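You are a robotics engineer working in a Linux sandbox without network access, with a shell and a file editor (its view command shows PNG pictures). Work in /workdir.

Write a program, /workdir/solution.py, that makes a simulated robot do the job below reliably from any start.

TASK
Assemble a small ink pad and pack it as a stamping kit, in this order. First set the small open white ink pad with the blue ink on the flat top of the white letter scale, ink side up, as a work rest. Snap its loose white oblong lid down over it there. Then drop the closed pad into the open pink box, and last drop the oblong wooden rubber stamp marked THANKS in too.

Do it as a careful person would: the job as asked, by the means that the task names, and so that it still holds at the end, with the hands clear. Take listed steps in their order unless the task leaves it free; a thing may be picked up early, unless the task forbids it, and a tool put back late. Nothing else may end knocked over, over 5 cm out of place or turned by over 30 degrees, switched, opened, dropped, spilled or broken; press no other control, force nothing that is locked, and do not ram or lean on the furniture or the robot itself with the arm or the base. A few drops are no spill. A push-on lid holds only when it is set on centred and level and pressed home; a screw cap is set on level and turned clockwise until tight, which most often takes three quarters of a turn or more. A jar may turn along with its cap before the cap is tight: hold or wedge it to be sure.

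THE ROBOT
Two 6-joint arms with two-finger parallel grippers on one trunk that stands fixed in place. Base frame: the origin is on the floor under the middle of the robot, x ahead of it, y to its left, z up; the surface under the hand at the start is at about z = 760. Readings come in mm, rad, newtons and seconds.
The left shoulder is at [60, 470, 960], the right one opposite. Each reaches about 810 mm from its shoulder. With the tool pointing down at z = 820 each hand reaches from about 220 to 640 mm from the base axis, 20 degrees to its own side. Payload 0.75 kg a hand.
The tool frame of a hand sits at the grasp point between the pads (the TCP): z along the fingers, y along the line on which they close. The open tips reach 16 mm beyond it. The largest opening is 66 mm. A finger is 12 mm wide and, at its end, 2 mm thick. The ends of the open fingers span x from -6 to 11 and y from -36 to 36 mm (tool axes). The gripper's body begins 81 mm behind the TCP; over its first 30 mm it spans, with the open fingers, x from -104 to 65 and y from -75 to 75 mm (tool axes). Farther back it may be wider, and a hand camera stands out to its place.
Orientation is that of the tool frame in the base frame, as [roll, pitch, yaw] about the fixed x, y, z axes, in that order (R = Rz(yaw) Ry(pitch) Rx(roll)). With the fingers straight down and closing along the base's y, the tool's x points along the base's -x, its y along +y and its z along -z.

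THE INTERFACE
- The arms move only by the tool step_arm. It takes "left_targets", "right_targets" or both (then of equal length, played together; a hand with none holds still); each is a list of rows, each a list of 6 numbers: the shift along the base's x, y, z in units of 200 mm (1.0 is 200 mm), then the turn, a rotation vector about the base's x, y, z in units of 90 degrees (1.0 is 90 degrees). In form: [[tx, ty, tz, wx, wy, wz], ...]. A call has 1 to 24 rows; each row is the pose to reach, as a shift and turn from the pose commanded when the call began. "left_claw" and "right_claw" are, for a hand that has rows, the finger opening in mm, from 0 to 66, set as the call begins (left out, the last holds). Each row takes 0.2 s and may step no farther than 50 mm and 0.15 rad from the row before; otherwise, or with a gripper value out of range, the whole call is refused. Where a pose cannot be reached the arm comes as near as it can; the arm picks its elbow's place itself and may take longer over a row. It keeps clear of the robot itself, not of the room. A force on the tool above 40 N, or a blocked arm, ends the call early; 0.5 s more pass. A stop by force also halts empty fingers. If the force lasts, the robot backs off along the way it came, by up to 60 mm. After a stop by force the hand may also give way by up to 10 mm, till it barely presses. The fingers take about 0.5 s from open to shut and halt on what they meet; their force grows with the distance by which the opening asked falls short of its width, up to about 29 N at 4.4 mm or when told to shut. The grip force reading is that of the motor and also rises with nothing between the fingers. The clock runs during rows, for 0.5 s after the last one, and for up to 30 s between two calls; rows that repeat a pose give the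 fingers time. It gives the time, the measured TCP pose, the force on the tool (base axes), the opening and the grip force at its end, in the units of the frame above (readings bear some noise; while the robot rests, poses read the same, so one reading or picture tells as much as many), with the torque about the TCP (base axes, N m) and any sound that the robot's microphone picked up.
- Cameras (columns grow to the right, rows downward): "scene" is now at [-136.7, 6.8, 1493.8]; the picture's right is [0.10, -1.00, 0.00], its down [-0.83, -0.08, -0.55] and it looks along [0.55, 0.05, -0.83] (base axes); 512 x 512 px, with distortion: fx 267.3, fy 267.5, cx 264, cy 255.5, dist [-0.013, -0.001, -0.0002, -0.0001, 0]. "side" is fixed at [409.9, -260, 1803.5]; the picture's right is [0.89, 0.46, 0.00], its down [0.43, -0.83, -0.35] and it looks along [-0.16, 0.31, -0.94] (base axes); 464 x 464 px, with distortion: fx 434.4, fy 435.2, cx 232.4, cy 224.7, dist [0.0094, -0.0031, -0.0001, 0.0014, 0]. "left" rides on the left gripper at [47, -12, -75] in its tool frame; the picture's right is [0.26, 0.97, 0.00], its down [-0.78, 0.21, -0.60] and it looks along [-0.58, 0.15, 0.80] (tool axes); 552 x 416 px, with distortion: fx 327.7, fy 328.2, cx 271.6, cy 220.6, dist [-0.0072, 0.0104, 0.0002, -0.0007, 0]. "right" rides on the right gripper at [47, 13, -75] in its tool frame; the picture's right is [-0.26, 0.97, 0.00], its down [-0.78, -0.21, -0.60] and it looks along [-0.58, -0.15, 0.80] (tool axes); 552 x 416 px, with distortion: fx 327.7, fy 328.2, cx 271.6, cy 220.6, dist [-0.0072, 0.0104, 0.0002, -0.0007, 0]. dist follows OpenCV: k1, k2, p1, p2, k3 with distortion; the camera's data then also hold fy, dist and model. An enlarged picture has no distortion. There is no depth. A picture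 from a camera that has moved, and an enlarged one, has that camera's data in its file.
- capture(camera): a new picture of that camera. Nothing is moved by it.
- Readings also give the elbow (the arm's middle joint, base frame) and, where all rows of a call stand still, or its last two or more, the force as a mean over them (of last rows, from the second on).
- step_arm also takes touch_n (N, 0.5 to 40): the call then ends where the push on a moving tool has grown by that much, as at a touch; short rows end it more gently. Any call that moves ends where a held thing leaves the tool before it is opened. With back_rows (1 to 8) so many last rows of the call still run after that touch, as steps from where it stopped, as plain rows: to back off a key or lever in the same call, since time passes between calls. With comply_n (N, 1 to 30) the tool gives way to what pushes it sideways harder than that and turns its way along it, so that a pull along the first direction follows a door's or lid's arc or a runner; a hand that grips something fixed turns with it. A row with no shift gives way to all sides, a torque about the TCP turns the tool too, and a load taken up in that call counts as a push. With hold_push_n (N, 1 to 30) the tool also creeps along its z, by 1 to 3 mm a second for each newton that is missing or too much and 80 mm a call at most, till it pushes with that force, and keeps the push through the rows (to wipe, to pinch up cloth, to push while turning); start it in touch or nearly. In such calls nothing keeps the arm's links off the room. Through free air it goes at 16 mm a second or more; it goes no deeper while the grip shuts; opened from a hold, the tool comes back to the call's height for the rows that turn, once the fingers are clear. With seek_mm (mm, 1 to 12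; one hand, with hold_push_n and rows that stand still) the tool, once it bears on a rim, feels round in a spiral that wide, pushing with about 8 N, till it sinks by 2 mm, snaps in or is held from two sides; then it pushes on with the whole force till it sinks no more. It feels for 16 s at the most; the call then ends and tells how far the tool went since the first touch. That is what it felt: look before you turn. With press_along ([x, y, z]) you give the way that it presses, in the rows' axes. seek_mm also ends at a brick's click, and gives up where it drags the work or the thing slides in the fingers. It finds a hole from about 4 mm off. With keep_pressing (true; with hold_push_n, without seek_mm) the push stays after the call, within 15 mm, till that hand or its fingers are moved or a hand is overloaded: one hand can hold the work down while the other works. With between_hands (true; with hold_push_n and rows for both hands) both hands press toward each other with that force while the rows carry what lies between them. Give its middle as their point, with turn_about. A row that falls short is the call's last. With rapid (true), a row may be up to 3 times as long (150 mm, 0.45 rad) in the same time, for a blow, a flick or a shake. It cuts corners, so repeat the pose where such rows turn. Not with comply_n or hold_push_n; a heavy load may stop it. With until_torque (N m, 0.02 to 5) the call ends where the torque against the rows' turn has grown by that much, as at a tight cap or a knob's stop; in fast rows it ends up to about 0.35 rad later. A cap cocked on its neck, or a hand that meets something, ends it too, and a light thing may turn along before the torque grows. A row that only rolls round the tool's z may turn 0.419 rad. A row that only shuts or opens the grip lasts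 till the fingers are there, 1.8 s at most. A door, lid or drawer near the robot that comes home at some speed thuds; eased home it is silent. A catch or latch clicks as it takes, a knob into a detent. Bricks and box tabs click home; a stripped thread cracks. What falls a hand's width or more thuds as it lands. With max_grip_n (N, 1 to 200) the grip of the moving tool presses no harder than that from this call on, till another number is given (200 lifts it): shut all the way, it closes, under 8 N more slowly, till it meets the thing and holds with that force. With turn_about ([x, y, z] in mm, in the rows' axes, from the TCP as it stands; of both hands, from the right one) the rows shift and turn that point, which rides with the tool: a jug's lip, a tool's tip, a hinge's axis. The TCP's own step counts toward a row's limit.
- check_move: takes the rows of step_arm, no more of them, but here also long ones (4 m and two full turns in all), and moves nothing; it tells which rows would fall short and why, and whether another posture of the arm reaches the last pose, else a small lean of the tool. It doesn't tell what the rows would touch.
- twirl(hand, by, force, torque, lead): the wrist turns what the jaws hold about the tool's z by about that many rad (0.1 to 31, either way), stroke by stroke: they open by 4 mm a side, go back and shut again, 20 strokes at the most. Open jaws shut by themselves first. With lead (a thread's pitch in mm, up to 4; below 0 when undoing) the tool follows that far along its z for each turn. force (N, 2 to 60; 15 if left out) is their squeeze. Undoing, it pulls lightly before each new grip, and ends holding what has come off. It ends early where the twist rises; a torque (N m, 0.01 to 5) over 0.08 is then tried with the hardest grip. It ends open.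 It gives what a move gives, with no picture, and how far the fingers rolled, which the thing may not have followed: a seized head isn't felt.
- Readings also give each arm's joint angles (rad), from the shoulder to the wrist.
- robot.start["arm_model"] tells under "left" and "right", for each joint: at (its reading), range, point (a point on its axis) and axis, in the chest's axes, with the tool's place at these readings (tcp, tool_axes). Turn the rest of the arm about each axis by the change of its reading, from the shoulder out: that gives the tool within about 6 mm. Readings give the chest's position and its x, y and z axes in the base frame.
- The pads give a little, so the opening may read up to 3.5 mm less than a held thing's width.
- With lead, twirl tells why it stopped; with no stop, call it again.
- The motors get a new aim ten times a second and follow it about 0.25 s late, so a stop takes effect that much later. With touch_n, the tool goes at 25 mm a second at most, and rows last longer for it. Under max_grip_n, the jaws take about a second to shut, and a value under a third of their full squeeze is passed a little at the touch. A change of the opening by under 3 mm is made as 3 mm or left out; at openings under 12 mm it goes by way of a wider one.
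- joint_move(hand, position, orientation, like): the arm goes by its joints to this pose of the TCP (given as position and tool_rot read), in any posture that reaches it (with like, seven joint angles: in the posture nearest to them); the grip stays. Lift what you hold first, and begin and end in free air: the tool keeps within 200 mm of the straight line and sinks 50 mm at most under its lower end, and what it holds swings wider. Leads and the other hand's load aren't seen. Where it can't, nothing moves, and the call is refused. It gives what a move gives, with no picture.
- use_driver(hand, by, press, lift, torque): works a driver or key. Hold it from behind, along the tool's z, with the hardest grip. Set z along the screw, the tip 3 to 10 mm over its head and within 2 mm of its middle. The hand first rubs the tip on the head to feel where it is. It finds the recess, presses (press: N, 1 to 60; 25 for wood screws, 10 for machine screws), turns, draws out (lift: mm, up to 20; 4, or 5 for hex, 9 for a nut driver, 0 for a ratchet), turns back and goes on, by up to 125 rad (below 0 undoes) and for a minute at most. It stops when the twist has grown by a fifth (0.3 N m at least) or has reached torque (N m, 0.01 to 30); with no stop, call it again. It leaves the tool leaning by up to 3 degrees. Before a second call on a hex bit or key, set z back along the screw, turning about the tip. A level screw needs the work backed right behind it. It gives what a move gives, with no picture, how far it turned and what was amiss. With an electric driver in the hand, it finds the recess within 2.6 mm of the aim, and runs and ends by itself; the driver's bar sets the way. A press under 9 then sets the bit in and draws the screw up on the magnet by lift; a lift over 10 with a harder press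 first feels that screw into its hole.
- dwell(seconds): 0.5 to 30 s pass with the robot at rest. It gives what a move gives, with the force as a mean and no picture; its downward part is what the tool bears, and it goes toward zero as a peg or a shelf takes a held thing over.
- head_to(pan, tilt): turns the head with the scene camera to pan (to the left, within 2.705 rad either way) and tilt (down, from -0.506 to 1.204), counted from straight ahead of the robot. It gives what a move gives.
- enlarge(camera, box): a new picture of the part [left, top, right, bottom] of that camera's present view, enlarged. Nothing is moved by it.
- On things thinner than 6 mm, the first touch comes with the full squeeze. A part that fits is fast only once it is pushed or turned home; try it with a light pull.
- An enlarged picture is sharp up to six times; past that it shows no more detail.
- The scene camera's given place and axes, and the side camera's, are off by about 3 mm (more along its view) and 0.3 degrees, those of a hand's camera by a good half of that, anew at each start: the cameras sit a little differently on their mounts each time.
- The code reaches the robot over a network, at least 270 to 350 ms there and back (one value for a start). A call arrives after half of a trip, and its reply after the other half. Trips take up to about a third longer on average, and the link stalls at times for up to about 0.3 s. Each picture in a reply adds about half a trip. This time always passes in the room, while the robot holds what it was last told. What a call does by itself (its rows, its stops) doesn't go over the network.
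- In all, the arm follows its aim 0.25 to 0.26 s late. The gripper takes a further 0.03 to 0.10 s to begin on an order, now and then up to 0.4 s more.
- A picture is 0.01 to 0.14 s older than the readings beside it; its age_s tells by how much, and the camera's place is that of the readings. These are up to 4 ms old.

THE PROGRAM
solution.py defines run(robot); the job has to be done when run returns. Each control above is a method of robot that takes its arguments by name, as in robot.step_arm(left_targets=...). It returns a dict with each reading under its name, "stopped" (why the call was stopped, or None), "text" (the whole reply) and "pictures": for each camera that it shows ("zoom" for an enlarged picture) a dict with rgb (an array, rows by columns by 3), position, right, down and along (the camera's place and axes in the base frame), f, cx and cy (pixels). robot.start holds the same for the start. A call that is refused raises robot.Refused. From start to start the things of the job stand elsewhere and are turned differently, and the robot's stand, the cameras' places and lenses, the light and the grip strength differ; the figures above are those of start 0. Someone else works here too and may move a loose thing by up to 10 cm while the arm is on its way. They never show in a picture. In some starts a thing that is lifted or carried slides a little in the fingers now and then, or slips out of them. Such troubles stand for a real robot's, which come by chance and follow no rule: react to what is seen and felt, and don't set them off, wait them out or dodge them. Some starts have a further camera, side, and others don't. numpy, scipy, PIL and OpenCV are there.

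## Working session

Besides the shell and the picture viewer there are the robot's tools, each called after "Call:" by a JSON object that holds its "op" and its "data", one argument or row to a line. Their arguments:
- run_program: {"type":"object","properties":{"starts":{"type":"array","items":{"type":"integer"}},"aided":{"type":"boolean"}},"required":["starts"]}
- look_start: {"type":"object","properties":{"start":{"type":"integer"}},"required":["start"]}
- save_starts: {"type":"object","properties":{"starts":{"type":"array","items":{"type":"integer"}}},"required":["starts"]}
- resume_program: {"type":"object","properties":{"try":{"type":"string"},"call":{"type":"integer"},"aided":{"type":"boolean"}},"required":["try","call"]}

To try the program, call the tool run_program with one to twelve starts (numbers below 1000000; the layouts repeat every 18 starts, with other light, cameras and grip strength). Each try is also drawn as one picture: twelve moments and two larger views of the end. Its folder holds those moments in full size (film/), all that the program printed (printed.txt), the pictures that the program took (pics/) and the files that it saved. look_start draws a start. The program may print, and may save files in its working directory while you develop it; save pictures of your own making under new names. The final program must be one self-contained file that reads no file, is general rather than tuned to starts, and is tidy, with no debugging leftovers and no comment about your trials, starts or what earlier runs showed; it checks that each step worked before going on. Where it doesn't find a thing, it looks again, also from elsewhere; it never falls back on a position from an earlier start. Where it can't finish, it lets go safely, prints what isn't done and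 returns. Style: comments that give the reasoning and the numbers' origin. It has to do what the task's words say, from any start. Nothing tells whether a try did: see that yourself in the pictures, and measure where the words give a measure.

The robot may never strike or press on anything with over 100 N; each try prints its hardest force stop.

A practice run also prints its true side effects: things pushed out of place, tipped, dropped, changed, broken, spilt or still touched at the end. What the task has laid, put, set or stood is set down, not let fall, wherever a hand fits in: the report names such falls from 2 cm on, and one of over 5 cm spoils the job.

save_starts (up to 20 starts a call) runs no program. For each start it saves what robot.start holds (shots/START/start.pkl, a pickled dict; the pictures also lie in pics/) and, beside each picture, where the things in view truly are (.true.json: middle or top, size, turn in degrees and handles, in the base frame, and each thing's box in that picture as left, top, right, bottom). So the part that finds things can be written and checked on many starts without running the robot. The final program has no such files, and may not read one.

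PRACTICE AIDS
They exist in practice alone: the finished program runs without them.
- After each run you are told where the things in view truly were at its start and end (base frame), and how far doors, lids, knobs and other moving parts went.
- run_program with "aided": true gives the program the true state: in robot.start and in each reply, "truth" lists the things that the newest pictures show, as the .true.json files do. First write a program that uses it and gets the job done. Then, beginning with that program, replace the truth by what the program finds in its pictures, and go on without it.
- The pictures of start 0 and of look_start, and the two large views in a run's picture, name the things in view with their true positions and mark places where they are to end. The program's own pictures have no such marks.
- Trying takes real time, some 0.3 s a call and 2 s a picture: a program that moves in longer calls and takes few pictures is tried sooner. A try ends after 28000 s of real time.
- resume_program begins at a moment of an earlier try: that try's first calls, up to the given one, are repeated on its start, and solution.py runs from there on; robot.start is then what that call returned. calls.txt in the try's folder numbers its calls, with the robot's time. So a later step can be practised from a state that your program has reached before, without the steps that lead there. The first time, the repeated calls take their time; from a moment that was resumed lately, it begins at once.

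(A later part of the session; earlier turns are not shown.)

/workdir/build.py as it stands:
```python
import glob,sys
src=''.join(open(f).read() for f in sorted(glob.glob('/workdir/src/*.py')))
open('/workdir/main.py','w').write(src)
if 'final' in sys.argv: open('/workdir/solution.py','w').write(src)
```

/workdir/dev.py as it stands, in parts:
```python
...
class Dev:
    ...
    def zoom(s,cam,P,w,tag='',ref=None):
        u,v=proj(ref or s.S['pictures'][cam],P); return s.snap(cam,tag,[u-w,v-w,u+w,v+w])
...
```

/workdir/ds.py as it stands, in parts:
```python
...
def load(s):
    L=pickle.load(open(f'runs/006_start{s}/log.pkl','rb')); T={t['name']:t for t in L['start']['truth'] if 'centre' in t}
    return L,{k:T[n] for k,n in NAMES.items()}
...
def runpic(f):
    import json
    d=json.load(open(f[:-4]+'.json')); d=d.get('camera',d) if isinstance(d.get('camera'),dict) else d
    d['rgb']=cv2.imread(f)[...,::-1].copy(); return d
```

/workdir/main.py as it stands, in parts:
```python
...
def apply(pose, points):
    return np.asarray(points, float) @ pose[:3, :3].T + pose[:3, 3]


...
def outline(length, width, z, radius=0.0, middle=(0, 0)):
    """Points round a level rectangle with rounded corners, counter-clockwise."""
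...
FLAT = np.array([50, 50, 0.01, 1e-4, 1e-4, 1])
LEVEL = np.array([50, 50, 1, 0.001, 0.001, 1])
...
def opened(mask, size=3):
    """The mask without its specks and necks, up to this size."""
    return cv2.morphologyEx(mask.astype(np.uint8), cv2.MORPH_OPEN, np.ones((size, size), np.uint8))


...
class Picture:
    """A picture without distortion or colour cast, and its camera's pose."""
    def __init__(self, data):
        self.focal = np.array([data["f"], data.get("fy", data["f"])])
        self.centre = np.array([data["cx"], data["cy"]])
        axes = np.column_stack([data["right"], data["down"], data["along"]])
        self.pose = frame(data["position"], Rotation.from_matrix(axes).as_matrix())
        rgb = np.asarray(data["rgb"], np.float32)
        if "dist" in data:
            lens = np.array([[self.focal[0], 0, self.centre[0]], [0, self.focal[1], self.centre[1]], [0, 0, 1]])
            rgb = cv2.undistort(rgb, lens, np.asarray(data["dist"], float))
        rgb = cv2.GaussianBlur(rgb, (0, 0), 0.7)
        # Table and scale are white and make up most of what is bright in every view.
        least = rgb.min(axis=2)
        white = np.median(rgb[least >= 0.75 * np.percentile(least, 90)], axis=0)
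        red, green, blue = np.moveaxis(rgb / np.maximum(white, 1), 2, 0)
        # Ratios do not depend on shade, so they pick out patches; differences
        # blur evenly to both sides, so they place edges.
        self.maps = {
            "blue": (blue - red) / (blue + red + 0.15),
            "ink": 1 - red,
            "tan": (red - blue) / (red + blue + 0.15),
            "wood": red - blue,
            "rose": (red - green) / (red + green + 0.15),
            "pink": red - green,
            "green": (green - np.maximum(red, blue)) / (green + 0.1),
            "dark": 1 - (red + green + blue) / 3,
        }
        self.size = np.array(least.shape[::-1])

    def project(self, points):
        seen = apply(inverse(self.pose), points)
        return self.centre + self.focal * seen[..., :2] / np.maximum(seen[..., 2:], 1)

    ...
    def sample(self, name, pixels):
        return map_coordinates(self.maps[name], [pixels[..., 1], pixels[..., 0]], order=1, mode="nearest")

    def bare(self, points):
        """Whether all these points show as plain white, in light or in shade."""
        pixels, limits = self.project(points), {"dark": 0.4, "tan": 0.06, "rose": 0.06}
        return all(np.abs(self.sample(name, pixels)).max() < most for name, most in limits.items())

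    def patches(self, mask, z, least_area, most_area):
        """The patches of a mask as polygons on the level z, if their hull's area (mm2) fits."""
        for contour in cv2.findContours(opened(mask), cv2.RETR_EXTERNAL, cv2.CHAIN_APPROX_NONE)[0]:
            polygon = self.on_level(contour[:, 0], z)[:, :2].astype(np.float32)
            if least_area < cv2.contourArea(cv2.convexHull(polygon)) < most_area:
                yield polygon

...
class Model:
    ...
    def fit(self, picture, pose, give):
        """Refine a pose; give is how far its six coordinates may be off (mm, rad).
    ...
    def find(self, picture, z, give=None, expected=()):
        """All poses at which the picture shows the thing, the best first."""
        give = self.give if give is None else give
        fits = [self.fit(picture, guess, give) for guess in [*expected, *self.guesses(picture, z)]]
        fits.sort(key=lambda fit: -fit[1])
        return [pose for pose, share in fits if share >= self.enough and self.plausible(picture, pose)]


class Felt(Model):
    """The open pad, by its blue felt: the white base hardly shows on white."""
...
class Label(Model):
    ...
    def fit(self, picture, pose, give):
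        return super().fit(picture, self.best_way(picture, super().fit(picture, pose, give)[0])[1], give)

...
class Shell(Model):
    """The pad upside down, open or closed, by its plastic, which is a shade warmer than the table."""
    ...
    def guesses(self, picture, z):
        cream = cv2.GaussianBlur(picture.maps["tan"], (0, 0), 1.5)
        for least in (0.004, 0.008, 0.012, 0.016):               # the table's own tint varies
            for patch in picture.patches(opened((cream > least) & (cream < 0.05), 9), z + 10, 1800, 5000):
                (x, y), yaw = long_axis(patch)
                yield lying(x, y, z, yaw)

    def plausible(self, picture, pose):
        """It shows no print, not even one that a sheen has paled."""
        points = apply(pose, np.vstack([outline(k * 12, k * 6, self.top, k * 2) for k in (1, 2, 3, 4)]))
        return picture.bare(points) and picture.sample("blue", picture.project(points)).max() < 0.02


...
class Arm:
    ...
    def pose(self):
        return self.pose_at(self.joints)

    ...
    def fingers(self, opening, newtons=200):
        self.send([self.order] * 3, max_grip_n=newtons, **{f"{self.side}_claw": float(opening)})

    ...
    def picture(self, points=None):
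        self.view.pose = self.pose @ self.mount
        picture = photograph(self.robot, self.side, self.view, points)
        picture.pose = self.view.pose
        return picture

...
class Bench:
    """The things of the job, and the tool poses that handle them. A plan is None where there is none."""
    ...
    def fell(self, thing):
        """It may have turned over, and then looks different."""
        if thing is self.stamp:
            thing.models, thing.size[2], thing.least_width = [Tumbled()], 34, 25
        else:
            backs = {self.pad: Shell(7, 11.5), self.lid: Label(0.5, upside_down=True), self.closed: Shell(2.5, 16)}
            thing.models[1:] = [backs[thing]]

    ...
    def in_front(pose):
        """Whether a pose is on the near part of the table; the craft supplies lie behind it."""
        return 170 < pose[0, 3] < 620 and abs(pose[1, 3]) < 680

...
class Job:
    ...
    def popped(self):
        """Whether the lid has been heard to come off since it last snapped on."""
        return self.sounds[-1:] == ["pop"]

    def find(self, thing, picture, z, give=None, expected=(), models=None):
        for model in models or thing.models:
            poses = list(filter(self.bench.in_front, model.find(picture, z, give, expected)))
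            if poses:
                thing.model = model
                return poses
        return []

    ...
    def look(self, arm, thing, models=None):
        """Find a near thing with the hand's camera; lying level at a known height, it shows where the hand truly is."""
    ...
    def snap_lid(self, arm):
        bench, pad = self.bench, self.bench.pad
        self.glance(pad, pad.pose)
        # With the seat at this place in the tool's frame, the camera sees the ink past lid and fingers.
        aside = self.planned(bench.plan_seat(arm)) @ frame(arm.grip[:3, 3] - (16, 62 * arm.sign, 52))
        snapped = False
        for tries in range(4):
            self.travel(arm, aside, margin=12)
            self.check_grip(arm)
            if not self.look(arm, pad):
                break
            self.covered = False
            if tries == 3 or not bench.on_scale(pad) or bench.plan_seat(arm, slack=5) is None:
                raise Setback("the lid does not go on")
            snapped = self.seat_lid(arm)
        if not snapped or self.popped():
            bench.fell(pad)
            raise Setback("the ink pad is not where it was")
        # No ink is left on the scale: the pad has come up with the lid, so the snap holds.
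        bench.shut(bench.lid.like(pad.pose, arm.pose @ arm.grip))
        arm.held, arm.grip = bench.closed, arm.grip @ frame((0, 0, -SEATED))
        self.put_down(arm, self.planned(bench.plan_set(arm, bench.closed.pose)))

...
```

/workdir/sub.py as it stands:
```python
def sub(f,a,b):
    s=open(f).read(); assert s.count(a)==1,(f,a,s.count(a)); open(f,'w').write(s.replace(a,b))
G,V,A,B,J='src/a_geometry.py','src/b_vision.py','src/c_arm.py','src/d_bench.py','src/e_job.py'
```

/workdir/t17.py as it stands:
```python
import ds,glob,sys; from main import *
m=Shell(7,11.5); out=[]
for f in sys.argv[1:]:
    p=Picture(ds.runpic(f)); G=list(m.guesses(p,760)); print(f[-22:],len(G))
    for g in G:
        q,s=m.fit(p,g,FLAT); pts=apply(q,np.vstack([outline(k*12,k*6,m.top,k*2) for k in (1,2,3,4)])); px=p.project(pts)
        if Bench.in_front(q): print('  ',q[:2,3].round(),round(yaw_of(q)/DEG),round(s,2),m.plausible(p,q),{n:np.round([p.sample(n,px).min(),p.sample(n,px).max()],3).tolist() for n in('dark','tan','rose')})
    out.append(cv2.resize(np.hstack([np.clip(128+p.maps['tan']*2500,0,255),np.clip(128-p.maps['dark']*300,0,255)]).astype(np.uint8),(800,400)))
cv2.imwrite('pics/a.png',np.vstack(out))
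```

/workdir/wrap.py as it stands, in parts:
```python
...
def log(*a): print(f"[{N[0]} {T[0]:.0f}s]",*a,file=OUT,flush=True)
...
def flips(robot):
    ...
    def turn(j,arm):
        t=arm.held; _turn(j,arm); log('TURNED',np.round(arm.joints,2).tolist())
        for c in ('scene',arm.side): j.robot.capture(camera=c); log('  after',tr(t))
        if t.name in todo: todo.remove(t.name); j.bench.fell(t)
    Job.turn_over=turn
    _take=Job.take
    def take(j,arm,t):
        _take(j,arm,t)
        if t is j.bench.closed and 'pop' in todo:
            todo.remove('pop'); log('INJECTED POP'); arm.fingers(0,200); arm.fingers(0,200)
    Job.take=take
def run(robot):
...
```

View /workdir/pics/a.png

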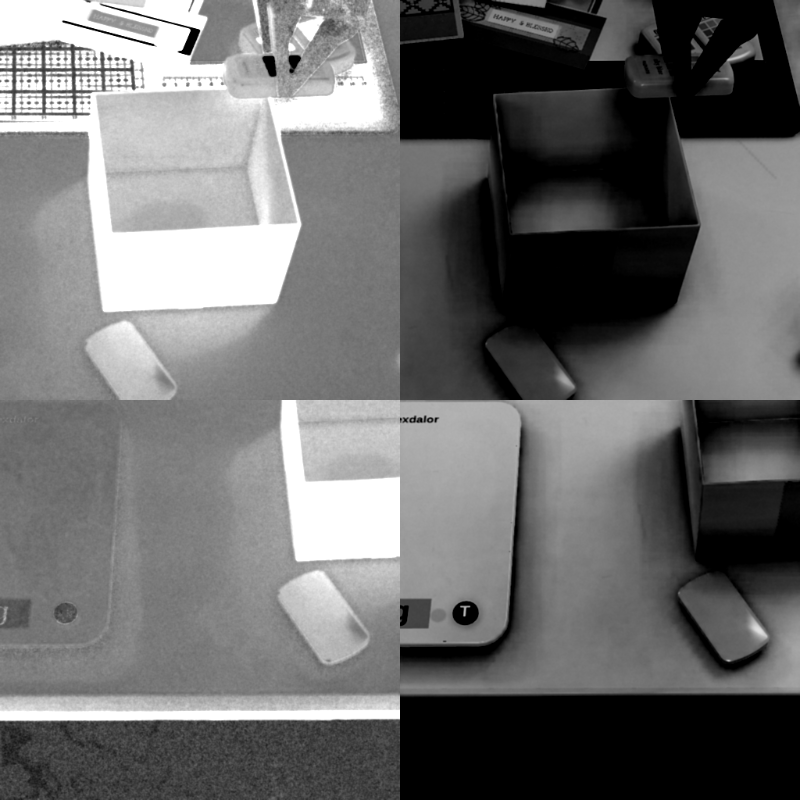

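```bash
cd /workdir && cat > ed.py <<'E'
from sub import *
sub(V,'''        for least in (0.004, 0.008, 0.012, 0.016):               # the table's own tint varies
            for patch in picture.patches(opened((cream > least) & (cream < 0.05), 9), z + 10, 1800, 5000):
''','''        for least in np.arange(0.004, 0.03, 0.004):              # the table's own tint varies, most near the box
            for patch in picture.patches(opened((cream > least) & (cream < 0.06), 9), z + 10, 1800, 5000):
''')
sub(V,'''        points = apply(pose, np.vstack([outline(k * 12, k * 6, self.top, k * 2) for k in (1, 2, 3, 4)]))
        return picture.bare(points) and picture.sample("blue", picture.project(points)).max() < 0.02
''','''        face = picture.project(apply(pose, np.vstack([outline(k * 12, k * 6, self.top, k * 2) for k in (1, 2, 3, 4)])))
        return all(picture.sample(name, face).max() < most for name, most in dict(blue=0.02, tan=0.06, dark=0.55).items())
''')
E
python3 ed.py && python3 build.py && awk 'length>120' main.py; python3 t17.py runs/030_start200/pics/22[89]_zoom.png | cut -c1-40; python3 - <<'E'
import ds,glob; from main import *
# every head picture after the base fell, and false alarms on other runs' head pictures
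import json
m=Shell(7,11.5)
def head(f): return np.linalg.norm(np.array(ds.runpic(f)['position'])-(-137,7,1494))<80
for f in sorted(glob.glob('runs/030_start200/pics/2[3-9]*.png')):
    if head(f): p=Picture(ds.runpic(f)); print(f[-12:-4],[(q[:2,3].round().tolist(),round(m.fit(p,q,FLAT)[1],2)) for q in m.find(p,760,FLAT) if Bench.in_front(q)][:2],end='; ')
n=0; print()
for r in ('030_start201','030_start202','030_start203','030_start204','036_start119'):
    for f in sorted(glob.glob(f'runs/{r}/pics/*zoom.png'))[::2]:
        p=Picture(ds.runpic(f)); n+=1; Q=[q for q in m.find(p,760,FLAT if head(f) else LEVEL) if Bench.in_front(q)]
        if Q: print('ALARM',f,Q[0][:3,3].round(),round(m.fit(p,Q[0],FLAT)[1],2))
print(n)
E
```

```text
        return all(picture.sample(name, face).max() < most for name, most in dict(blue=0.02, tan=0.06, dark=0.55).items())
t200/pics/228_zoom.png 5
   [406. -22.] 2 0.28 True {'dark': [0.2
   [ 566. -288.] -6 0.5 False {'dark': [
   [ 550. -289.] -23 0.57 False {'dark':
   [284. -69.] 30 0.76 True {'dark': [0.
   [ 438. -111.] -85 0.34 True {'dark': 
t200/pics/229_zoom.png 8
   [223.  17.] -90 0.33 False {'dark': [
   [214.  17.] -91 0.33 False {'dark': [
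   [214.  17.] -91 0.33 False {'dark': [
   [214.  17.] -91 0.33 False {'dark': [
   [299. -92.] -62 0.33 True {'dark': [0
   [280. -71.] 32 0.86 True {'dark': [-0
   [ 438. -105.] -88 0.43 True {'dark': 
   [ 438. -105.] -88 0.43 True {'dark': 
47_scene []; 248_zoom []; 249_zoom []; 250_zoom []; 265_zoom [([284.0, -69.0], np.float64(0.75))]; 
ALARM runs/030_start201/pics/038_zoom.png [518. 138. 761.] 0.71
ALARM runs/030_start201/pics/219_zoom.png [ 537. -150.  760.] 0.63
173
```

```bash
cd /workdir && python3 - <<'E'
import ds,glob; from main import *
m=Shell(7,11.5); out=[]
for f in ('runs/030_start201/pics/038_zoom.png','runs/030_start201/pics/219_zoom.png','runs/030_start200/pics/265_zoom.png'):
    d=ds.runpic(f); p=Picture(d); q=[q for q in m.find(p,760,LEVEL) if Bench.in_front(q)][0]; im=d['rgb'][...,::-1].copy()
    cv2.polylines(im,[p.project(apply(q,outline(66,38,11,8))).astype(np.int32)],True,(0,0,255)); out.append(cv2.resize(im,(460,400)))
    face=p.project(apply(q,np.vstack([outline(k*12,k*6,m.top,k*2) for k in (1,2,3,4)])))
    print(p.pose[:3,3].round(),m.fit(p,q,LEVEL)[1],{n:np.percentile(p.sample(n,face),[0,50,100]).round(3).tolist() for n in('tan','dark','rose')})
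cv2.imwrite('pics/a.png',np.hstack(out))
E
```

```text
[396. 188. 893.] 0.6428571428571429 {'tan': [0.002, 0.011, 0.017], 'dark': [-0.013, 0.035, 0.449], 'rose': [-0.0, 0.006, 0.014]}
[ 400. -185.  966.] 0.6349206349206349 {'tan': [0.001, 0.023, 0.037], 'dark': [0.323, 0.377, 0.466], 'rose': [0.006, 0.024, 0.041]}
[-134.   -0. 1496.] 0.753968253968254 {'tan': [0.004, 0.031, 0.042], 'dark': [-0.02, 0.256, 0.398], 'rose': [-0.001, 0.008, 0.025]}
```

View /workdir/pics/a.png

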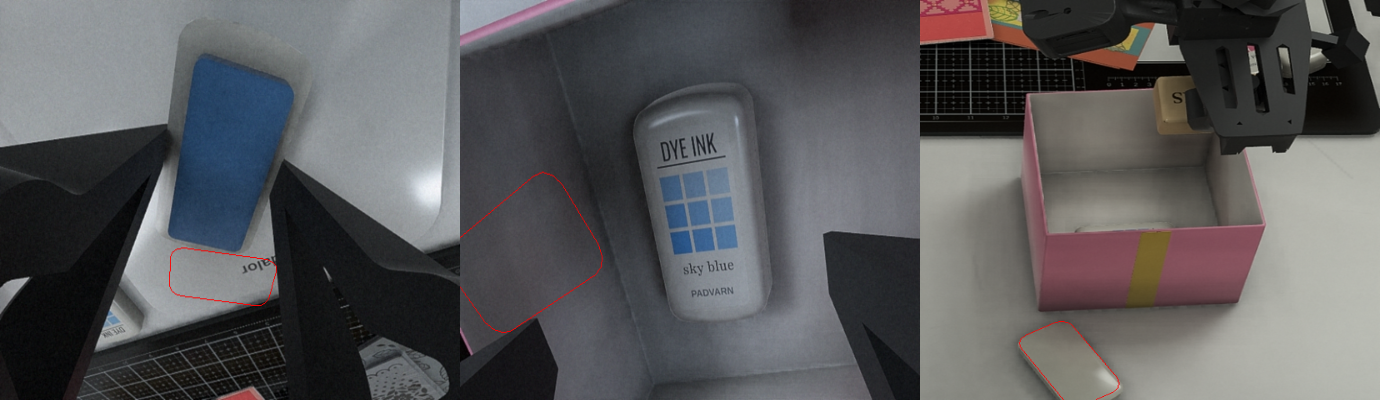

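```bash
cd /workdir && cat > ed.py <<'E'
from sub import *
sub(V,'''        """It shows no print, not even one that a sheen has paled."""
        face = picture.project(apply(pose, np.vstack([outline(k * 12, k * 6, self.top, k * 2) for k in (1, 2, 3, 4)])))
        return all(picture.sample(name, face).max() < most for name, most in dict(blue=0.02, tan=0.06, dark=0.55).items())
''','''        """It is warmer than what is round it and shows no print, not even one that a sheen has paled."""
        rings = np.array([outline(k * 12, k * 7, self.top, k * 2) for k in range(1, 9)])
        tan, dark = (picture.sample(name, picture.project(apply(pose, rings))) for name in ("tan", "dark"))
        return (-0.02 < tan[:4].min() and tan[:4].max() < 0.06 and dark[:4].max() < 0.55
                and np.median(tan[:4]) > np.median(tan[6:]) + 0.005)
''')
sub(J,'''            if not self.look(arm, pad):
                break
''','''            if not self.look(arm, pad, [Felt()]):
                break
''')
E
python3 ed.py && python3 build.py && awk 'length>120' main.py; python3 - <<'E'
import ds,glob,pickle; from main import *
m=Shell(7,11.5)
for f in ('201/pics/038','201/pics/219','200/pics/265','200/pics/228','200/pics/229'):
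    p=Picture(ds.runpic(f'runs/030_start{f}_zoom.png')); print(f,[q[:2,3].round() for q in m.find(p,760,LEVEL) if Bench.in_front(q)][:1])
# warmth of the same plastic under other lights: the upright closed pad's ends, beside its label
R={}
for r,f,q,z in pickle.load(open('t13.pkl','rb')):
    p=Picture(ds.runpic(f)); a=p.sample('tan',p.project(apply(q,outline(60,33,17,7)))); b=p.sample('tan',p.project(apply(q,np.vstack([outline(k*12,k*7,16,k*2) for k in (7,8)]))))
    R.setdefault(z,[]).append(np.median(a)-np.median(b))
for z,v in R.items(): print(z,len(v),np.percentile(v,[0,10,50,100]).round(3))
E
python3 - <<'E'
s=open('/workdir/wrap.py').read()
s=s.replace('''        t=arm.held; _turn(j,arm); log('TURNED',np.round(arm.joints,2).tolist())
''','''        t=arm.held
        if not _turn(j,arm): return False
        log('TURNED',np.round(arm.joints,2).tolist())
''').replace('''todo.remove(t.name); j.bench.fell(t)
''','''todo.remove(t.name); j.bench.fell(t)
        return True
''').replace('''        _take(j,arm,t)
        if t is j.bench.closed and 'pop' in todo:
            todo.remove('pop'); log('INJECTED POP'); arm.fingers(0,200); arm.fingers(0,200)
''','''        hard=t is j.bench.closed and 'pop' in todo and not j.popped()
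        if hard: t.tips,t.squeeze=0.5,200; log('INJECTED HARD GRIP')
        _take(j,arm,t)
        if hard:
            t.tips,t.squeeze=3,12
            if j.popped(): todo.remove('pop')
''')
open('/workdir/wrap.py','w').write(s)
E
echo '{"376":["ink pad"],"336":["lid"],"353":["pop"],"321":["ink pad","lid"]}' > /workdir/flips.json
```

```text
201/pics/038 [array([518., 138.])]
201/pics/219 [array([ 537., -150.])]
200/pics/265 [array([284., -69.])]
200/pics/228 [array([284., -69.])]
200/pics/229 [array([280., -71.])]
778.0 39 [0.018 0.019 0.021 0.024]
760.0 23 [0.011 0.013 0.018 0.023]
764.0 16 [-0.006 -0.001  0.003  0.019]
```

```bash
cd /workdir && sed -i 's/np.median(tan\[6:\]) + 0.005/np.median(tan[6:]) + 0.009/' src/b_vision.py && python3 build.py && python3 - <<'E'
import ds,glob,pickle; from main import *
m=Shell(7,11.5); P=Shell.plausible; Shell.plausible=lambda *a:True
for f in ('201/pics/038','201/pics/219','200/pics/265','200/pics/228','200/pics/229'):
    p=Picture(ds.runpic(f'runs/030_start{f}_zoom.png'))
    for q in [q for q in m.find(p,760,LEVEL) if Bench.in_front(q)][:1]:
        rings=np.array([outline(k*12,k*7,m.top,k*2) for k in range(1,9)]); t=p.sample('tan',p.project(apply(q,rings)))
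        print(f,q[:2,3].round(),P(m,p,q),np.median(t,axis=1).round(3))
E
```

```text
201/pics/038 [518. 138.] False [0.011 0.012 0.011 0.009 0.008 0.006 0.003 0.002]
201/pics/219 [ 539. -147.] False [0.03  0.029 0.022 0.009 0.014 0.015 0.014 0.002]
200/pics/265 [284. -69.] True [0.032 0.031 0.028 0.028 0.026 0.018 0.013 0.014]
200/pics/228 [284. -69.] True [0.032 0.031 0.03  0.028 0.025 0.018 0.012 0.012]
200/pics/229 [280. -71.] True [0.028 0.027 0.025 0.025 0.024 0.018 0.001 0.002]
```

Call:
{"op": "run_program", "data": {
  "starts": [133,135,131],
  "aided": true
}}

```text
start 133: the program ran to its end; ended at 491 s after 230 calls; force stops 0; side effects: none; picture: runs/037_start133/film.png
truly, at the start (base frame, mm): blue dye ink pad middle [362.0, 439.0, 767.0], turned 171.0 degrees; letter scale pan top [388.0, 220.0, 778.0], turned -90.0 degrees; gift box top [376.0, -42.0, 764.0], turned -47.0 degrees; wooden stamp middle [336.0, -317.0, 772.0], turned -29.0 degrees; gift box middle [376.0, -42.0, 808.0], turned -47.0 degrees; letter scale middle [370.0, 220.0, 769.0], turned -90.0 degrees; letter scale tare button middle [284.0, 165.0, 779.0], slid to -0.0 (shut 0.0, open 2.0); blue dye pad lid middle [460.0, 90.0, 766.0], turned -90.0 degrees; leaf folder flap middle [657.0, 289.0, 769.0], turned to -0.0 degrees (shut 0.0, open 178.0); leaf embossing folder middle [657.0, 289.0, 767.0], turned -59.0 degrees; flower folder flap middle [689.0, 254.0, 774.0], turned to -0.0 degrees (shut 0.0, open 178.0); flower embossing folder middle [689.0, 254.0, 772.0], turned -68.0 degrees; peach card blank front middle [610.0, 515.0, 764.0], turned to 2.4 degrees (shut 0.0, open 178.0); leaf folder sleeve middle [684.0, 305.0, 768.0], turned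 -59.0 degrees; peach card blank middle [610.0, 515.0, 760.0], turned -92.0 degrees; pink dye pad lid middle [589.0, -157.0, 778.0], turned -66.0 degrees
truly, at the end (base frame, mm): blue dye ink pad middle [390.0, -56.0, 771.0], turned 133.0 degrees; letter scale pan top [388.0, 220.0, 778.0], turned -90.0 degrees; gift box top [376.0, -42.0, 764.0], turned -47.0 degrees; wooden stamp middle [360.0, -27.0, 776.0], turned 43.0 degrees; letter scale middle [370.0, 220.0, 769.0], turned -90.0 degrees; letter scale tare button middle [284.0, 165.0, 779.0], slid to -0.0 (shut 0.0, open 2.0); yellow blending tool middle [560.0, -305.0, 796.0], turned -90.0 degrees; clear top plate middle [382.0, 722.0, 761.0], turned -92.0 degrees; blue cleaning cloth middle [358.0, -742.0, 761.0], its own corners [[251.0, -645.0, 761.0], [259.0, -843.0, 761.0], [458.0, -835.0, 761.0], [450.0, -638.0, 761.0]], 100% lying open; cream card panel middle [595.0, -535.0, 760.0], turned -87.0 degrees; peach card blank front middle [610.0, 515.0, 764.0], turned to 2.4 degrees (shut 0.0, open 178.0); peach card blank middle [610.0, 515.0, 760.0], turned -92.0 degrees; pink blending tool middle [630.0, -305.0, 796.0], turned -90.0 degrees
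truly, parts that move: letter scale tare button slides from 0 (shut) to 2 (open) mm: -0 at the start, -0 to -0 on the way, -0 at the end; leaf folder flap turns from 0 (shut) to 178 (open) degrees: -0 at the start, -0 to -0 on the way, -0 at the end; flower folder flap turns from 0 (shut) to 178 (open) degrees: -0 at the start, -0 to -0 on the way, -0 at the end; peach card blank front turns from 0 (shut) to 178 (open) degrees: 2.4 at the start, 2.4 to 2.4 on the way, 2.4 at the end; top paper chest drawer slides from 0 (shut) to 495 (open) mm: 0 at the start, 0 to 0 on the way, 0 at the end; dragonfly greeting card front turns from 0 (shut) to 178 (open) degrees: -0 at the start, -0 to -0 on the way, -0 at the end; orange card flap turns from 0 (shut) to 178 (open) degrees: -0 at the start, -0 to -0 on the way, -0 at the end; top tool chest drawer slides from 0 (shut) to 495 (open) mm: 0 at the start, 0 to 0 on the way, 0 at the end
230 Done.

start 135: the program ran to its end; ended at 630 s after 289 calls; force stops 0; side effects: none; picture: runs/037_start135/film.png
truly, at the start (base frame, mm): blue dye ink pad middle [438.0, 296.0, 767.0], turned 80.0 degrees; letter scale pan top [388.0, 170.0, 778.0], turned -90.0 degrees; gift box top [336.0, -76.0, 764.0], turned 173.0 degrees; wooden stamp middle [383.0, -307.0, 772.0], turned -98.0 degrees; gift box middle [336.0, -76.0, 808.0], turned 173.0 degrees; letter scale tare button middle [284.0, 115.0, 779.0], slid to -0.0 (shut 0.0, open 2.0); letter scale middle [370.0, 170.0, 769.0], turned -90.0 degrees; blue dye pad lid middle [460.0, 40.0, 766.0], turned -90.0 degrees; pink dye pad lid middle [589.0, -207.0, 778.0], turned -66.0 degrees; pink dye ink pad middle [589.0, -207.0, 773.0], turned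 -66.0 degrees; coral dye pad lid middle [606.0, -244.0, 778.0], turned -66.0 degrees; coral dye ink pad middle [606.0, -244.0, 773.0], turned -66.0 degrees; yellow blending tool middle [560.0, -355.0, 796.0], turned -90.0 degrees; orange card flap middle [635.0, -75.0, 768.0], turned to -0.0 degrees (shut 0.0, open 178.0); orange greeting card middle [677.0, -88.0, 767.0], turned -111.0 degrees
truly, at the end (base frame, mm): blue dye ink pad middle [358.0, -76.0, 771.0], turned -10.0 degrees; letter scale pan top [388.0, 170.0, 778.0], turned -90.0 degrees; gift box top [336.0, -76.0, 764.0], turned 173.0 degrees; wooden stamp middle [311.0, -75.0, 776.0], turned -97.0 degrees; letter scale middle [370.0, 170.0, 769.0], turned -90.0 degrees; yellow blending tool middle [560.0, -355.0, 796.0], turned -90.0 degrees; clear top plate middle [382.0, 672.0, 761.0], turned -92.0 degrees; letter scale tare button middle [284.0, 115.0, 779.0], slid to -0.0 (shut 0.0, open 2.0); gift box middle [336.0, -76.0, 808.0], turned 173.0 degrees; peach card blank front middle [610.0, 465.0, 764.0], turned to 2.4 degrees (shut 0.0, open 178.0); peach card blank middle [610.0, 465.0, 760.0], turned -92.0 degrees; pink blending tool middle [630.0, -355.0, 796.0], turned -90.0 degrees; blue dye pad lid middle [358.0, -76.0, 776.0], turned -9.0 degrees
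truly, parts that move: letter scale tare button slides from 0 (shut) to 2 (open) mm: -0 at the start, -0 to -0 on the way, -0 at the end; orange card flap turns from 0 (shut) to 178 (open) degrees: -0 at the start, -0 to -0 on the way, -0 at the end; peach card blank front turns from 0 (shut) to 178 (open) degrees: 2.4 at the start, 2.4 to 2.4 on the way, 2.4 at the end; leaf folder flap turns from 0 (shut) to 178 (open) degrees: -0 at the start, -0 to -0 on the way, -0 at the end; flower folder flap turns from 0 (shut) to 178 (open) degrees: -0 at the start, -0 to -0 on the way, -0 at the end; dragonfly greeting card front turns from 0 (shut) to 178 (open) degrees: -0 at the start, -0 to -0 on the way, -0 at the end
34 Setback: the ink pad is not in the fingers
154 Setback: the left hand stopped in row 24 (left hand): the held thing left the tool; the commanded pose is now the measured one
289 Done.

start 131: the program ran to its end; ended at 716 s after 327 calls; force stops 1, the hardest at 40 N; side effects: none; picture: runs/037_start131/film.png
truly, at the start (base frame, mm): blue dye ink pad middle [378.0, 326.0, 767.0], turned 90.0 degrees; letter scale pan top [388.0, 170.0, 778.0], turned -90.0 degrees; gift box top [353.0, -64.0, 764.0], turned 175.0 degrees; wooden stamp middle [254.0, -243.0, 772.0], turned -172.0 degrees; gift box middle [353.0, -64.0, 808.0], turned 175.0 degrees; letter scale tare button middle [284.0, 115.0, 779.0], slid to -0.0 (shut 0.0, open 2.0); letter scale middle [370.0, 170.0, 769.0], turned -90.0 degrees; blue dye pad lid middle [460.0, 40.0, 766.0], turned -90.0 degrees; pink dye pad lid middle [589.0, -207.0, 778.0], turned -66.0 degrees; pink dye ink pad middle [589.0, -207.0, 773.0], turned -66.0 degrees; orange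 card flap middle [635.0, -75.0, 768.0], turned to -0.0 degrees (shut 0.0, open 178.0)
truly, at the end (base frame, mm): blue dye ink pad middle [371.0, -63.0, 771.0], turned -7.0 degrees; letter scale pan top [388.0, 170.0, 778.0], turned -90.0 degrees; gift box top [353.0, -64.0, 764.0], turned 175.0 degrees; wooden stamp middle [254.0, -243.0, 772.0], turned -172.0 degrees; gift box middle [353.0, -64.0, 808.0], turned 175.0 degrees; blue dye pad lid middle [371.0, -63.0, 776.0], turned 173.0 degrees; yellow blending tool middle [560.0, -355.0, 796.0], turned -90.0 degrees; pink dye pad lid middle [589.0, -207.0, 778.0], turned -66.0 degrees; pink dye ink pad middle [589.0, -207.0, 773.0], turned -66.0 degrees; letter scale middle [370.0, 170.0, 769.0], turned -90.0 degrees; coral dye pad lid middle [606.0, -244.0, 778.0], turned -66.0 degrees; clear top plate middle [382.0, 672.0, 761.0], turned -92.0 degrees; letter scale tare button middle [284.0, 115.0, 779.0], slid to -0.0 (shut 0.0, open 2.0); pink blending tool middle [630.0, -355.0, 796.0], turned -90.0 degrees; peach card blank front middle [610.0, 465.0, 764.0], turned to 2.4 degrees (shut 0.0, open 178.0); peach card blank middle [610.0, 465.0, 760.0], turned -92.0 degrees
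truly, parts that move: letter scale tare button slides from 0 (shut) to 2 (open) mm: -0 at the start, -0 to -0 on the way, -0 at the end; orange card flap turns from 0 (shut) to 178 (open) degrees: -0 at the start, -0 to -0 on the way, -0 at the end; peach card blank front turns from 0 (shut) to 178 (open) degrees: 2.4 at the start, 2.4 to 2.4 on the way, 2.4 at the end; leaf folder flap turns from 0 (shut) to 178 (open) degrees: -0 at the start, -0 to -0 on the way, -0 at the end; flower folder flap turns from 0 (shut) to 178 (open) degrees: -0 at the start, -0 to -0 on the way, -0 at the end; dragonfly greeting card front turns from 0 (shut) to 178 (open) degrees: -0 at the start, -0 to -0 on the way, -0 at the end
162 Setback: the stamp is not where it was
176 Setback: the stamp is not where it was
190 Setback: the stamp is not where it was
204 Setback: the stamp is not where it was
218 Setback: the stamp is not where it was
232 Setback: no hand gets to the place
303 Setback: the right hand stopped in row 12 (right hand): the force on the tool passed its limit at 40 N (the readings are from after the stop); the commanded pose is now the measured one
315 Refused: row 1 steps farther than a row can; nothing moved
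315 Refused: row 1 steps farther than a row can; nothing moved
315 Refused: row 1 steps farther than a row can; nothing moved
315 Refused: row 1 steps farther than a row can; nothing moved
315 Refused: row 1 steps farther than a row can; nothing moved
315 Refused: row 1 steps farther than a row can; nothing moved
315 Refused: row 1 steps farther than a row can; nothing moved
315 Refused: row 1 steps farther than a row can; nothing moved
315 Refused: row 1 steps farther than a row can; nothing moved
315 Refused: row 1 steps farther than a row can; nothing moved
315 Refused: row 1 steps farther than a row can; nothing moved
315 Refused: row 1 steps farther than a row can; nothing moved
315 Not done: drop the stamp into the box
```

```bash
cd /workdir; for r in 133 135 131; do echo == $r; grep -E "TURN|after|heard|INJECT|Shell|SEARCH|   !" runs/037_start$r/log.txt | sed -E 's/ +/ /g' | cut -c1-170 | head -24; done; echo; awk -F'[[ ]' '($2>=145 && $2<=178)||($2>=218)' runs/037_start131/log.txt | grep -vE "glance (box|scale)|mount|Refused" | sed -E 's/err .* j5/j5/; s/ +/ /g' | cut -c1-150
```

```text
== 133
[31 43s] TURN_OVER left
[35 63s] TURNED [-0.31, 0.68, 2.25, 1.68, 1.29, -2.89]
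[36 63s] after TRUE [427.0, 408.0] z760.0 y29.0 t180
[37 63s] after TRUE [427.0, 408.0] z760.0 y29.0 t180
[56 109s] SEARCH ink pad True [422.3 407. 760. ] y119.1 t0.0 TRUE [427.0, 408.0] z760.0 y29.0 t180
[68 138s] TURN_OVER left
[73 160s] TURNED [-0.37, 0.69, 2.21, 1.62, 1.32, -2.87]
[74 160s] after TRUE [416.0, 414.0] z760.0 y-150.0 t0
[75 160s] after TRUE [416.0, 414.0] z760.0 y-150.0 t0
[141 301s] ! heard: snap
== 135
[57 97s] TURN_OVER left
[82 166s] TURN_OVER left
[88 195s] TURNED [-0.22, 0.69, 2.22, 1.77, 1.25, -2.93]
[89 195s] after TRUE [445.0, 385.0] z760.0 y30.0 t180
[90 195s] after TRUE [445.0, 385.0] z760.0 y30.0 t180
[109 241s] SEARCH lid True [443.7 388.3 760. ] y-59.8 t0.0 TRUE [445.0, 385.0] z760.0 y30.0 t180
[121 268s] TURN_OVER left
[128 299s] TURNED [0.79, 0.69, 2.28, -1.99, 1.24, 2.97]
[129 299s] after TRUE [437.0, 325.0] z760.0 y111.0 t0
[130 299s] after TRUE [437.0, 325.0] z760.0 y111.0 t0
[201 444s] ! heard: snap
== 131
[100 182s] ! heard: snap
[122 212s] INJECTED HARD GRIP
[230 490s] ! right hand out of reach, approached as far as the arm can: row 17 (row 17: the arm would meet the robot's body; short by 5.0 mm and 0.017 rad)
[251 561s] ! right hand out of reach, approached as far as the arm can: row 13 (row 13: joint 4 at its end (1 is at the shoulder); short by 2.0 mm and 0.087 rad)
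[252 563s] ! right hand out of reach, approached as far as the arm can: row 2 (row 2: joint 4 at its end (1 is at the shoulder); short by 3.0 mm and 0.122 rad)
[255 579s] ! right hand out of reach, approached as far as the arm can: row 21 (row 21: the arm would meet the robot's body; short by 3.0 mm and 0.052 rad)
[256 580s] ! right hand out of reach, approached as far as the arm can: row 3 (row 3: the arm would meet the robot's body; short by 1.0 mm and 0.07 rad)
[257 585s] ! right hand out of reach, approached as far as the arm can: row 17 (row 17: the arm would meet the robot's body; short by 1.0 mm and 0.052 rad)
[258 586s] ! right hand out of reach, approached as far as the arm can: row 3 (row 3: the arm would meet the robot's body; short by 3.0 mm and 0.052 rad)
[259 588s] ! right hand out of reach, approached as far as the arm can: row 2 (row 2: the arm would meet the robot's body; short by 0.0 mm and 0.052 rad)
[260 590s] ! right hand out of reach, approached as far as the arm can: row 8 (row 8: joint 4 at its end (1 is at the shoulder); short by 1.0 mm and 0.052 rad)
[262 598s] ! right hand out of reach, approached as far as the arm can: row 10 (row 10: the arm would meet the robot's body; short by 0.0 mm and 0.052 rad)
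[263 600s] ! right hand out of reach, approached as far as the arm can: row 3 (row 3: the arm would meet the robot's body; short by 0.0 mm and 0.07 rad)
[264 601s] ! right hand out of reach, approached as far as the arm can: row 2 (row 2: the arm would meet the robot's body; short by 2.0 mm and 0.07 rad)
[265 602s] ! right hand out of reach, approached as far as the arm can: row 3 (row 3: the arm would meet the robot's body; short by 1.0 mm and 0.07 rad)
[266 604s] ! right hand out of reach, approached as far as the arm can: row 2 (row 2: the arm would meet the robot's body; short by 1.0 mm and 0.07 rad)
[267 605s] ! right hand out of reach, approached as far as the arm can: row 1 (row 1: the arm would meet the robot's body; short by 0.0 mm and 0.052 rad)
[268 606s] ! right hand out of reach, approached as far as the arm can: row 1 (row 1: the arm would meet the robot's body; short by 0.0 mm and 0.07 rad)
[269 607s] ! right hand out of reach, approached as far as the arm can: row 1 (row 1: the arm would meet the robot's body; short by 0.0 mm and 0.07 rad)
[270 608s] ! right hand out of reach, approached as far as the arm can: row 2 (row 2: the arm would meet the robot's body; short by 0.0 mm and 0.07 rad)
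[272 618s] ! right hand out of reach, approached as far as the arm can: row 15 (row 15: joint 5 at its end (1 is at the shoulder); short by 1.0 mm and 0.07 rad)
[273 619s] ! right hand out of reach, approached as far as the arm can: row 1 (row 1: joint 5 at its end (1 is at the shoulder); short by 1.0 mm and 0.07 rad)
[274 620s] ! right hand out of reach, approached as far as the arm can: row 1 (row 1: joint 5 at its end (1 is at the shoulder); short by 1.0 mm and 0.07 rad)
[275 621s] ! right hand out of reach, approached as far as the arm can: row 2 (row 2: joint 5 at its end (1 is at the shoulder); short by 2.0 mm and 0.07 rad)

[145 263s] fingers 45.0 45.3 0.0
[146 267s] move l 1 [349.2 -22.4 899.9] [-1.8 -0.3 -0.2][ 0.3 0. -0.1] F [ 12. -24. -1.] s532
[147 269s] fingers 54.0 54.3 0.1
[148 269s] look closed pad True 1 [371.4 -60. 764. ] y-96.9 t0.0 j5 1.06 sh [1.0, 1.0] TRUE [371.0, -63.0] z770.0 y173.0 t0
[151 286s] move l 3 [ 283.5 420. 1046. ] [ 1. 0.9 -0.9][0.1 0.1 0. ] F [ 2. -2. -9.] s366
[152 287s] WORK
[156 287s] glance stamp True Block [ 253.2 -240.1 760. ] y8.5 t0.0 TRUE [254.0, -243.0] z760.0 y-172.0 t0
[156 287s] TAKE right stamp
[157 291s] fingers 54.0 54.0 0.2
[159 301s] move r 2 [ 239.3 -242.2 855. ] [-1.1 -0.3 -0.3][-0.1 0.2 -0.3] F [-6. -8. 3.] s305
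[162 301s] look stamp False 2 [ 253.2 -240.1 760. ] y8.5 t0.0 j5 0.83 sh [0.28, 0.09] TRUE [254.0, -243.0] z760.0 y-172.0 t0
[162 301s] PRINT Setback: the stamp is not where it was
[164 313s] move r 2 [ 283.5 -420. 1046. ] [ 0.1 -0.3 -0.7][ 0.2 -0.2 0.4] F [ 1. 1. -9.] s366
[165 314s] WORK
[169 314s] glance stamp True Block [ 253.2 -240.1 760. ] y8.5 t0.0 TRUE [254.0, -243.0] z760.0 y-172.0 t0
[169 314s] TAKE right stamp
[170 319s] fingers 54.0 54.0 0.1
[174 339s] move r 4 [ 267. -238. 855.] [1.5 0.6 0.7][ 0.1 -0. -0.4] F [-7. -9. 2.] s325
[176 339s] look stamp False 2 [ 253.2 -240.1 760. ] y8.5 t0.0 j5 0.85 sh [0.45, 0.42] TRUE [254.0, -243.0] z760.0 y-172.0 t0
[176 339s] PRINT Setback: the stamp is not where it was
[218 454s] look stamp False 2 [ 253.2 -240.1 760. ] y8.5 t0.0 j5 1.40 sh [0.35] TRUE [254.0, -243.0] z760.0 y-172.0 t0
[218 454s] PRINT Setback: the stamp is not where it was
[220 463s] move r 2 [ 283.5 -420. 1046. ] [-0.6 1.3 0.6][ 0.1 0.1 -0.2] F [ 1. 1. -9.] s366
[221 464s] WORK
[225 464s] glance stamp True Block [ 253.2 -240.1 760. ] y8.5 t0.0 TRUE [254.0, -243.0] z760.0 y-172.0 t0
[225 464s] TAKE right stamp
[226 468s] fingers 54.0 54.0 0.1
[230 490s] ! right hand out of reach, approached as far as the arm can: row 17 (row 17: the arm would meet the robot's body; short by 5.0 mm and 0.017
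[230 490s] move r 4 [ 196.3 -248.6 834.5] [ 1.2 -2.8 3.4][-0.4 -0.1 -1. ] F [1. 2. 7.] s213
[232 490s] look stamp True 2 [ 336.2 -229.5 736.6] y23.4 t26.8 j5 0.65 sh [0.44, 0.44] TRUE [254.0, -243.0] z760.0 y-172.0 t0
[232 490s] PRINT Setback: no hand gets to the place
[236 514s] move r 4 [ 283.5 -420. 1046. ] [ 2. -2.6 5. ][-0.9 -0.8 -0.2] F [-2. 0. -9.] s366
[237 515s] WORK
[241 515s] glance stamp True Block [ 253. -240.3 760. ] y8.6 t0.0 TRUE [254.0, -243.0] z760.0 y-172.0 t0
[241 515s] TAKE right stamp
[242 519s] fingers 54.0 54.0 0.1
[246 538s] move r 4 [ 219.7 -245.3 849.4] [-1.1 -0.6 -3.7][-0.7 0.1 0.9] F [-0. 1. 6.] s224
[248 538s] look stamp True 2 [ 257.5 -240.9 759.3] y-41.3 t91.8 j5 0.62 sh [0.63, 0.52] TRUE [254.0, -243.0] z760.0 y-172.0 t0
[251 561s] ! right hand out of reach, approached as far as the arm can: row 13 (row 13: joint 4 at its end (1 is at the shoulder); short by 2.0 mm and
[252 563s] ! right hand out of reach, approached as far as the arm can: row 2 (row 2: joint 4 at its end (1 is at the shoulder); short by 3.0 mm and 0
[255 579s] ! right hand out of reach, approached as far as the arm can: row 21 (row 21: the arm would meet the robot's body; short by 3.0 mm and 0.052
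[256 580s] ! right hand out of reach, approached as far as the arm can: row 3 (row 3: the arm would meet the robot's body; short by 1.0 mm and 0.07 ra
[257 585s] ! right hand out of reach, approached as far as the arm can: row 17 (row 17: the arm would meet the robot's body; short by 1.0 mm and 0.052
[258 586s] ! right hand out of reach, approached as far as the arm can: row 3 (row 3: the arm would meet the robot's body; short by 3.0 mm and 0.052 r
[259 588s] ! right hand out of reach, approached as far as the arm can: row 2 (row 2: the arm would meet the robot's body; short by 0.0 mm and 0.052 r
[260 590s] ! right hand out of reach, approached as far as the arm can: row 8 (row 8: joint 4 at its end (1 is at the shoulder); short by 1.0 mm and 0
[262 598s] ! right hand out of reach, approached as far as the arm can: row 10 (row 10: the arm would meet the robot's body; short by 0.0 mm and 0.052
[263 600s] ! right hand out of reach, approached as far as the arm can: row 3 (row 3: the arm would meet the robot's body; short by 0.0 mm and 0.07 ra
[264 601s] ! right hand out of reach, approached as far as the arm can: row 2 (row 2: the arm would meet the robot's body; short by 2.0 mm and 0.07 ra
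[265 602s] ! right hand out of reach, approached as far as the arm can: row 3 (row 3: the arm would meet the robot's body; short by 1.0 mm and 0.07 ra
[266 604s] ! right hand out of reach, approached as far as the arm can: row 2 (row 2: the arm would meet the robot's body; short by 1.0 mm and 0.07 ra
[267 605s] ! right hand out of reach, approached as far as the arm can: row 1 (row 1: the arm would meet the robot's body; short by 0.0 mm and 0.052 r
[268 606s] ! right hand out of reach, approached as far as the arm can: row 1 (row 1: the arm would meet the robot's body; short by 0.0 mm and 0.07 ra
[269 607s] ! right hand out of reach, approached as far as the arm can: row 1 (row 1: the arm would meet the robot's body; short by 0.0 mm and 0.07 ra
[270 608s] ! right hand out of reach, approached as far as the arm can: row 2 (row 2: the arm would meet the robot's body; short by 0.0 mm and 0.07 ra
[272 618s] ! right hand out of reach, approached as far as the arm can: row 15 (row 15: joint 5 at its end (1 is at the shoulder); short by 1.0 mm and
[273 619s] ! right hand out of reach, approached as far as the arm can: row 1 (row 1: joint 5 at its end (1 is at the shoulder); short by 1.0 mm and 0
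[274 620s] ! right hand out of reach, approached as far as the arm can: row 1 (row 1: joint 5 at its end (1 is at the shoulder); short by 1.0 mm and 0
[275 621s] ! right hand out of reach, approached as far as the arm can: row 2 (row 2: joint 5 at its end (1 is at the shoulder); short by 2.0 mm and 0
[276 622s] ! right hand out of reach, approached as far as the arm can: row 2 (row 2: joint 5 at its end (1 is at the shoulder); short by 2.0 mm and 0
[277 624s] ! right hand out of reach, approached as far as the arm can: row 4 (row 4: joint 5 at its end (1 is at the shoulder); short by 2.0 mm and 0
[279 634s] ! right hand out of reach, approached as far as the arm can: row 17 (row 17: joint 4 at its end (1 is at the shoulder); short by 1.0 mm and
[280 635s] ! right hand out of reach, approached as far as the arm can: row 2 (row 2: joint 4 at its end (1 is at the shoulder); short by 1.0 mm and 0
[281 636s] ! right hand out of reach, approached as far as the arm can: row 3 (row 3: joint 4 at its end (1 is at the shoulder); short by 2.0 mm and 0
[282 638s] ! right hand out of reach, approached as far as the arm can: row 3 (row 3: joint 4 at its end (1 is at the shoulder); short by 4.0 mm and 0
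[284 644s] ! right hand out of reach, approached as far as the arm can: row 2 (row 2: the arm would meet the robot's body; short by 2.0 mm and 0.07 ra
[286 655s] ! right hand out of reach, approached as far as the arm can: row 21 (row 21: joint 5 at its end (1 is at the shoulder); short by 2.0 mm and
[287 656s] ! right hand out of reach, approached as far as the arm can: row 1 (row 1: joint 5 at its end (1 is at the shoulder); short by 1.0 mm and 0
[288 657s] ! right hand out of reach, approached as far as the arm can: row 1 (row 1: joint 5 at its end (1 is at the shoulder); short by 1.0 mm and 0
[289 658s] ! right hand out of reach, approached as far as the arm can: row 1 (row 1: joint 5 at its end (1 is at the shoulder); short by 0.0 mm and 0
[290 659s] ! right hand out of reach, approached as far as the arm can: row 1 (row 1: joint 5 at its end (1 is at the shoulder); short by 1.0 mm and 0
[291 662s] ! right hand out of reach, approached as far as the arm can: row 10 (row 10: the arm would meet the robot's body; short by 0.0 mm and 0.122
[292 663s] ! right hand out of reach, approached as far as the arm can: row 1 (row 1: the arm would meet the robot's body; short by 0.0 mm and 0.07 ra
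[293 664s] ! right hand out of reach, approached as far as the arm can: row 1 (row 1: the arm would meet the robot's body; short by 5.0 mm and 0.07 ra
[294 669s] ! right hand out of reach, approached as far as the arm can: row 20 (row 20: the arm would meet the robot's body; short by 0.0 mm and 0.052
[295 670s] ! right hand out of reach, approached as far as the arm can: row 1 (row 1: the arm would meet the robot's body; short by 1.0 mm and 0.07 ra
[296 671s] ! right hand out of reach, approached as far as the arm can: row 1 (row 1: the arm would meet the robot's body; short by 0.0 mm and 0.07 ra
[297 672s] ! right hand out of reach, approached as far as the arm can: row 1 (row 1: the arm would meet the robot's body; short by 0.0 mm and 0.07 ra
[298 675s] ! right hand out of reach, approached as far as the arm can: row 9 (row 9: the arm would meet the robot's body; short by 0.0 mm and 0.122 r
[299 676s] ! right hand out of reach, approached as far as the arm can: row 1 (row 1: the arm would meet the robot's body; short by 0.0 mm and 0.105 r
[300 677s] ! right hand out of reach, approached as far as the arm can: row 1 (row 1: the arm would meet the robot's body; short by 5.0 mm and 0.087 r
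[301 678s] ! right hand out of reach, approached as far as the arm can: row 1 (row 1: the arm would meet the robot's body; short by 2.0 mm and 0.052 r
[302 679s] ! right hand out of reach, approached as far as the arm can: row 1 (row 1: the arm would meet the robot's body; short by 0.0 mm and 0.105 r
[303 682s] ! right hand out of reach, approached as far as the arm can: row 12 (row 12: the arm would meet the robot's body; short by 0.0 mm and 0.122
[303 682s] STOPPED stopped in row 12 (right hand): the force on the tool passed its limit at 40 N (the readings are from after the stop); the commande
[303 682s] PRINT Setback: the right hand stopped in row 12 (right hand): the force on the tool passed its limit at 40 N (the readings are from after t
[304 684s] ! right hand out of reach, approached as far as the arm can: row 4 (row 4: the arm would meet the robot's body; short by 1.0 mm and 0.087 r
[305 686s] ! right hand out of reach, approached as far as the arm can: row 2 (row 2: the arm would meet the robot's body; short by 1.0 mm and 0.087 r
[306 687s] ! right hand out of reach, approached as far as the arm can: row 2 (row 2: the arm would meet the robot's body; short by 0.0 mm and 0.07 ra
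[307 688s] ! right hand out of reach, approached as far as the arm can: row 2 (row 2: the arm would meet the robot's body; short by 1.0 mm and 0.087 r
[308 689s] ! right hand out of reach, approached as far as the arm can: row 3 (row 3: the arm would meet the robot's body; short by 3.0 mm and 0.07 ra
[309 691s] ! right hand out of reach, approached as far as the arm can: row 2 (row 2: the arm would meet the robot's body; short by 4.0 mm and 0.052 r
[310 693s] ! right hand out of reach, approached as far as the arm can: row 8 (row 8: the arm would meet the robot's body; short by 4.0 mm and 0.052 r
[311 696s] ! right hand out of reach, approached as far as the arm can: row 10 (row 10: the arm would meet the robot's body; short by 3.0 mm and 0.035
[312 698s] ! right hand out of reach, approached as far as the arm can: row 5 (row 5: the arm would meet the robot's body; short by 3.0 mm and 0.035 r
[313 699s] ! right hand out of reach, approached as far as the arm can: row 2 (row 2: the arm would meet the robot's body; short by 4.0 mm and 0.035 r
[314 700s] ! right hand out of reach, approached as far as the arm can: row 2 (row 2: the arm would meet the robot's body; short by 4.0 mm and 0.035 r
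[315 705s] PRINT Not done: drop the stamp into the box
[315 705s] CPU 67 WALL 1327
```

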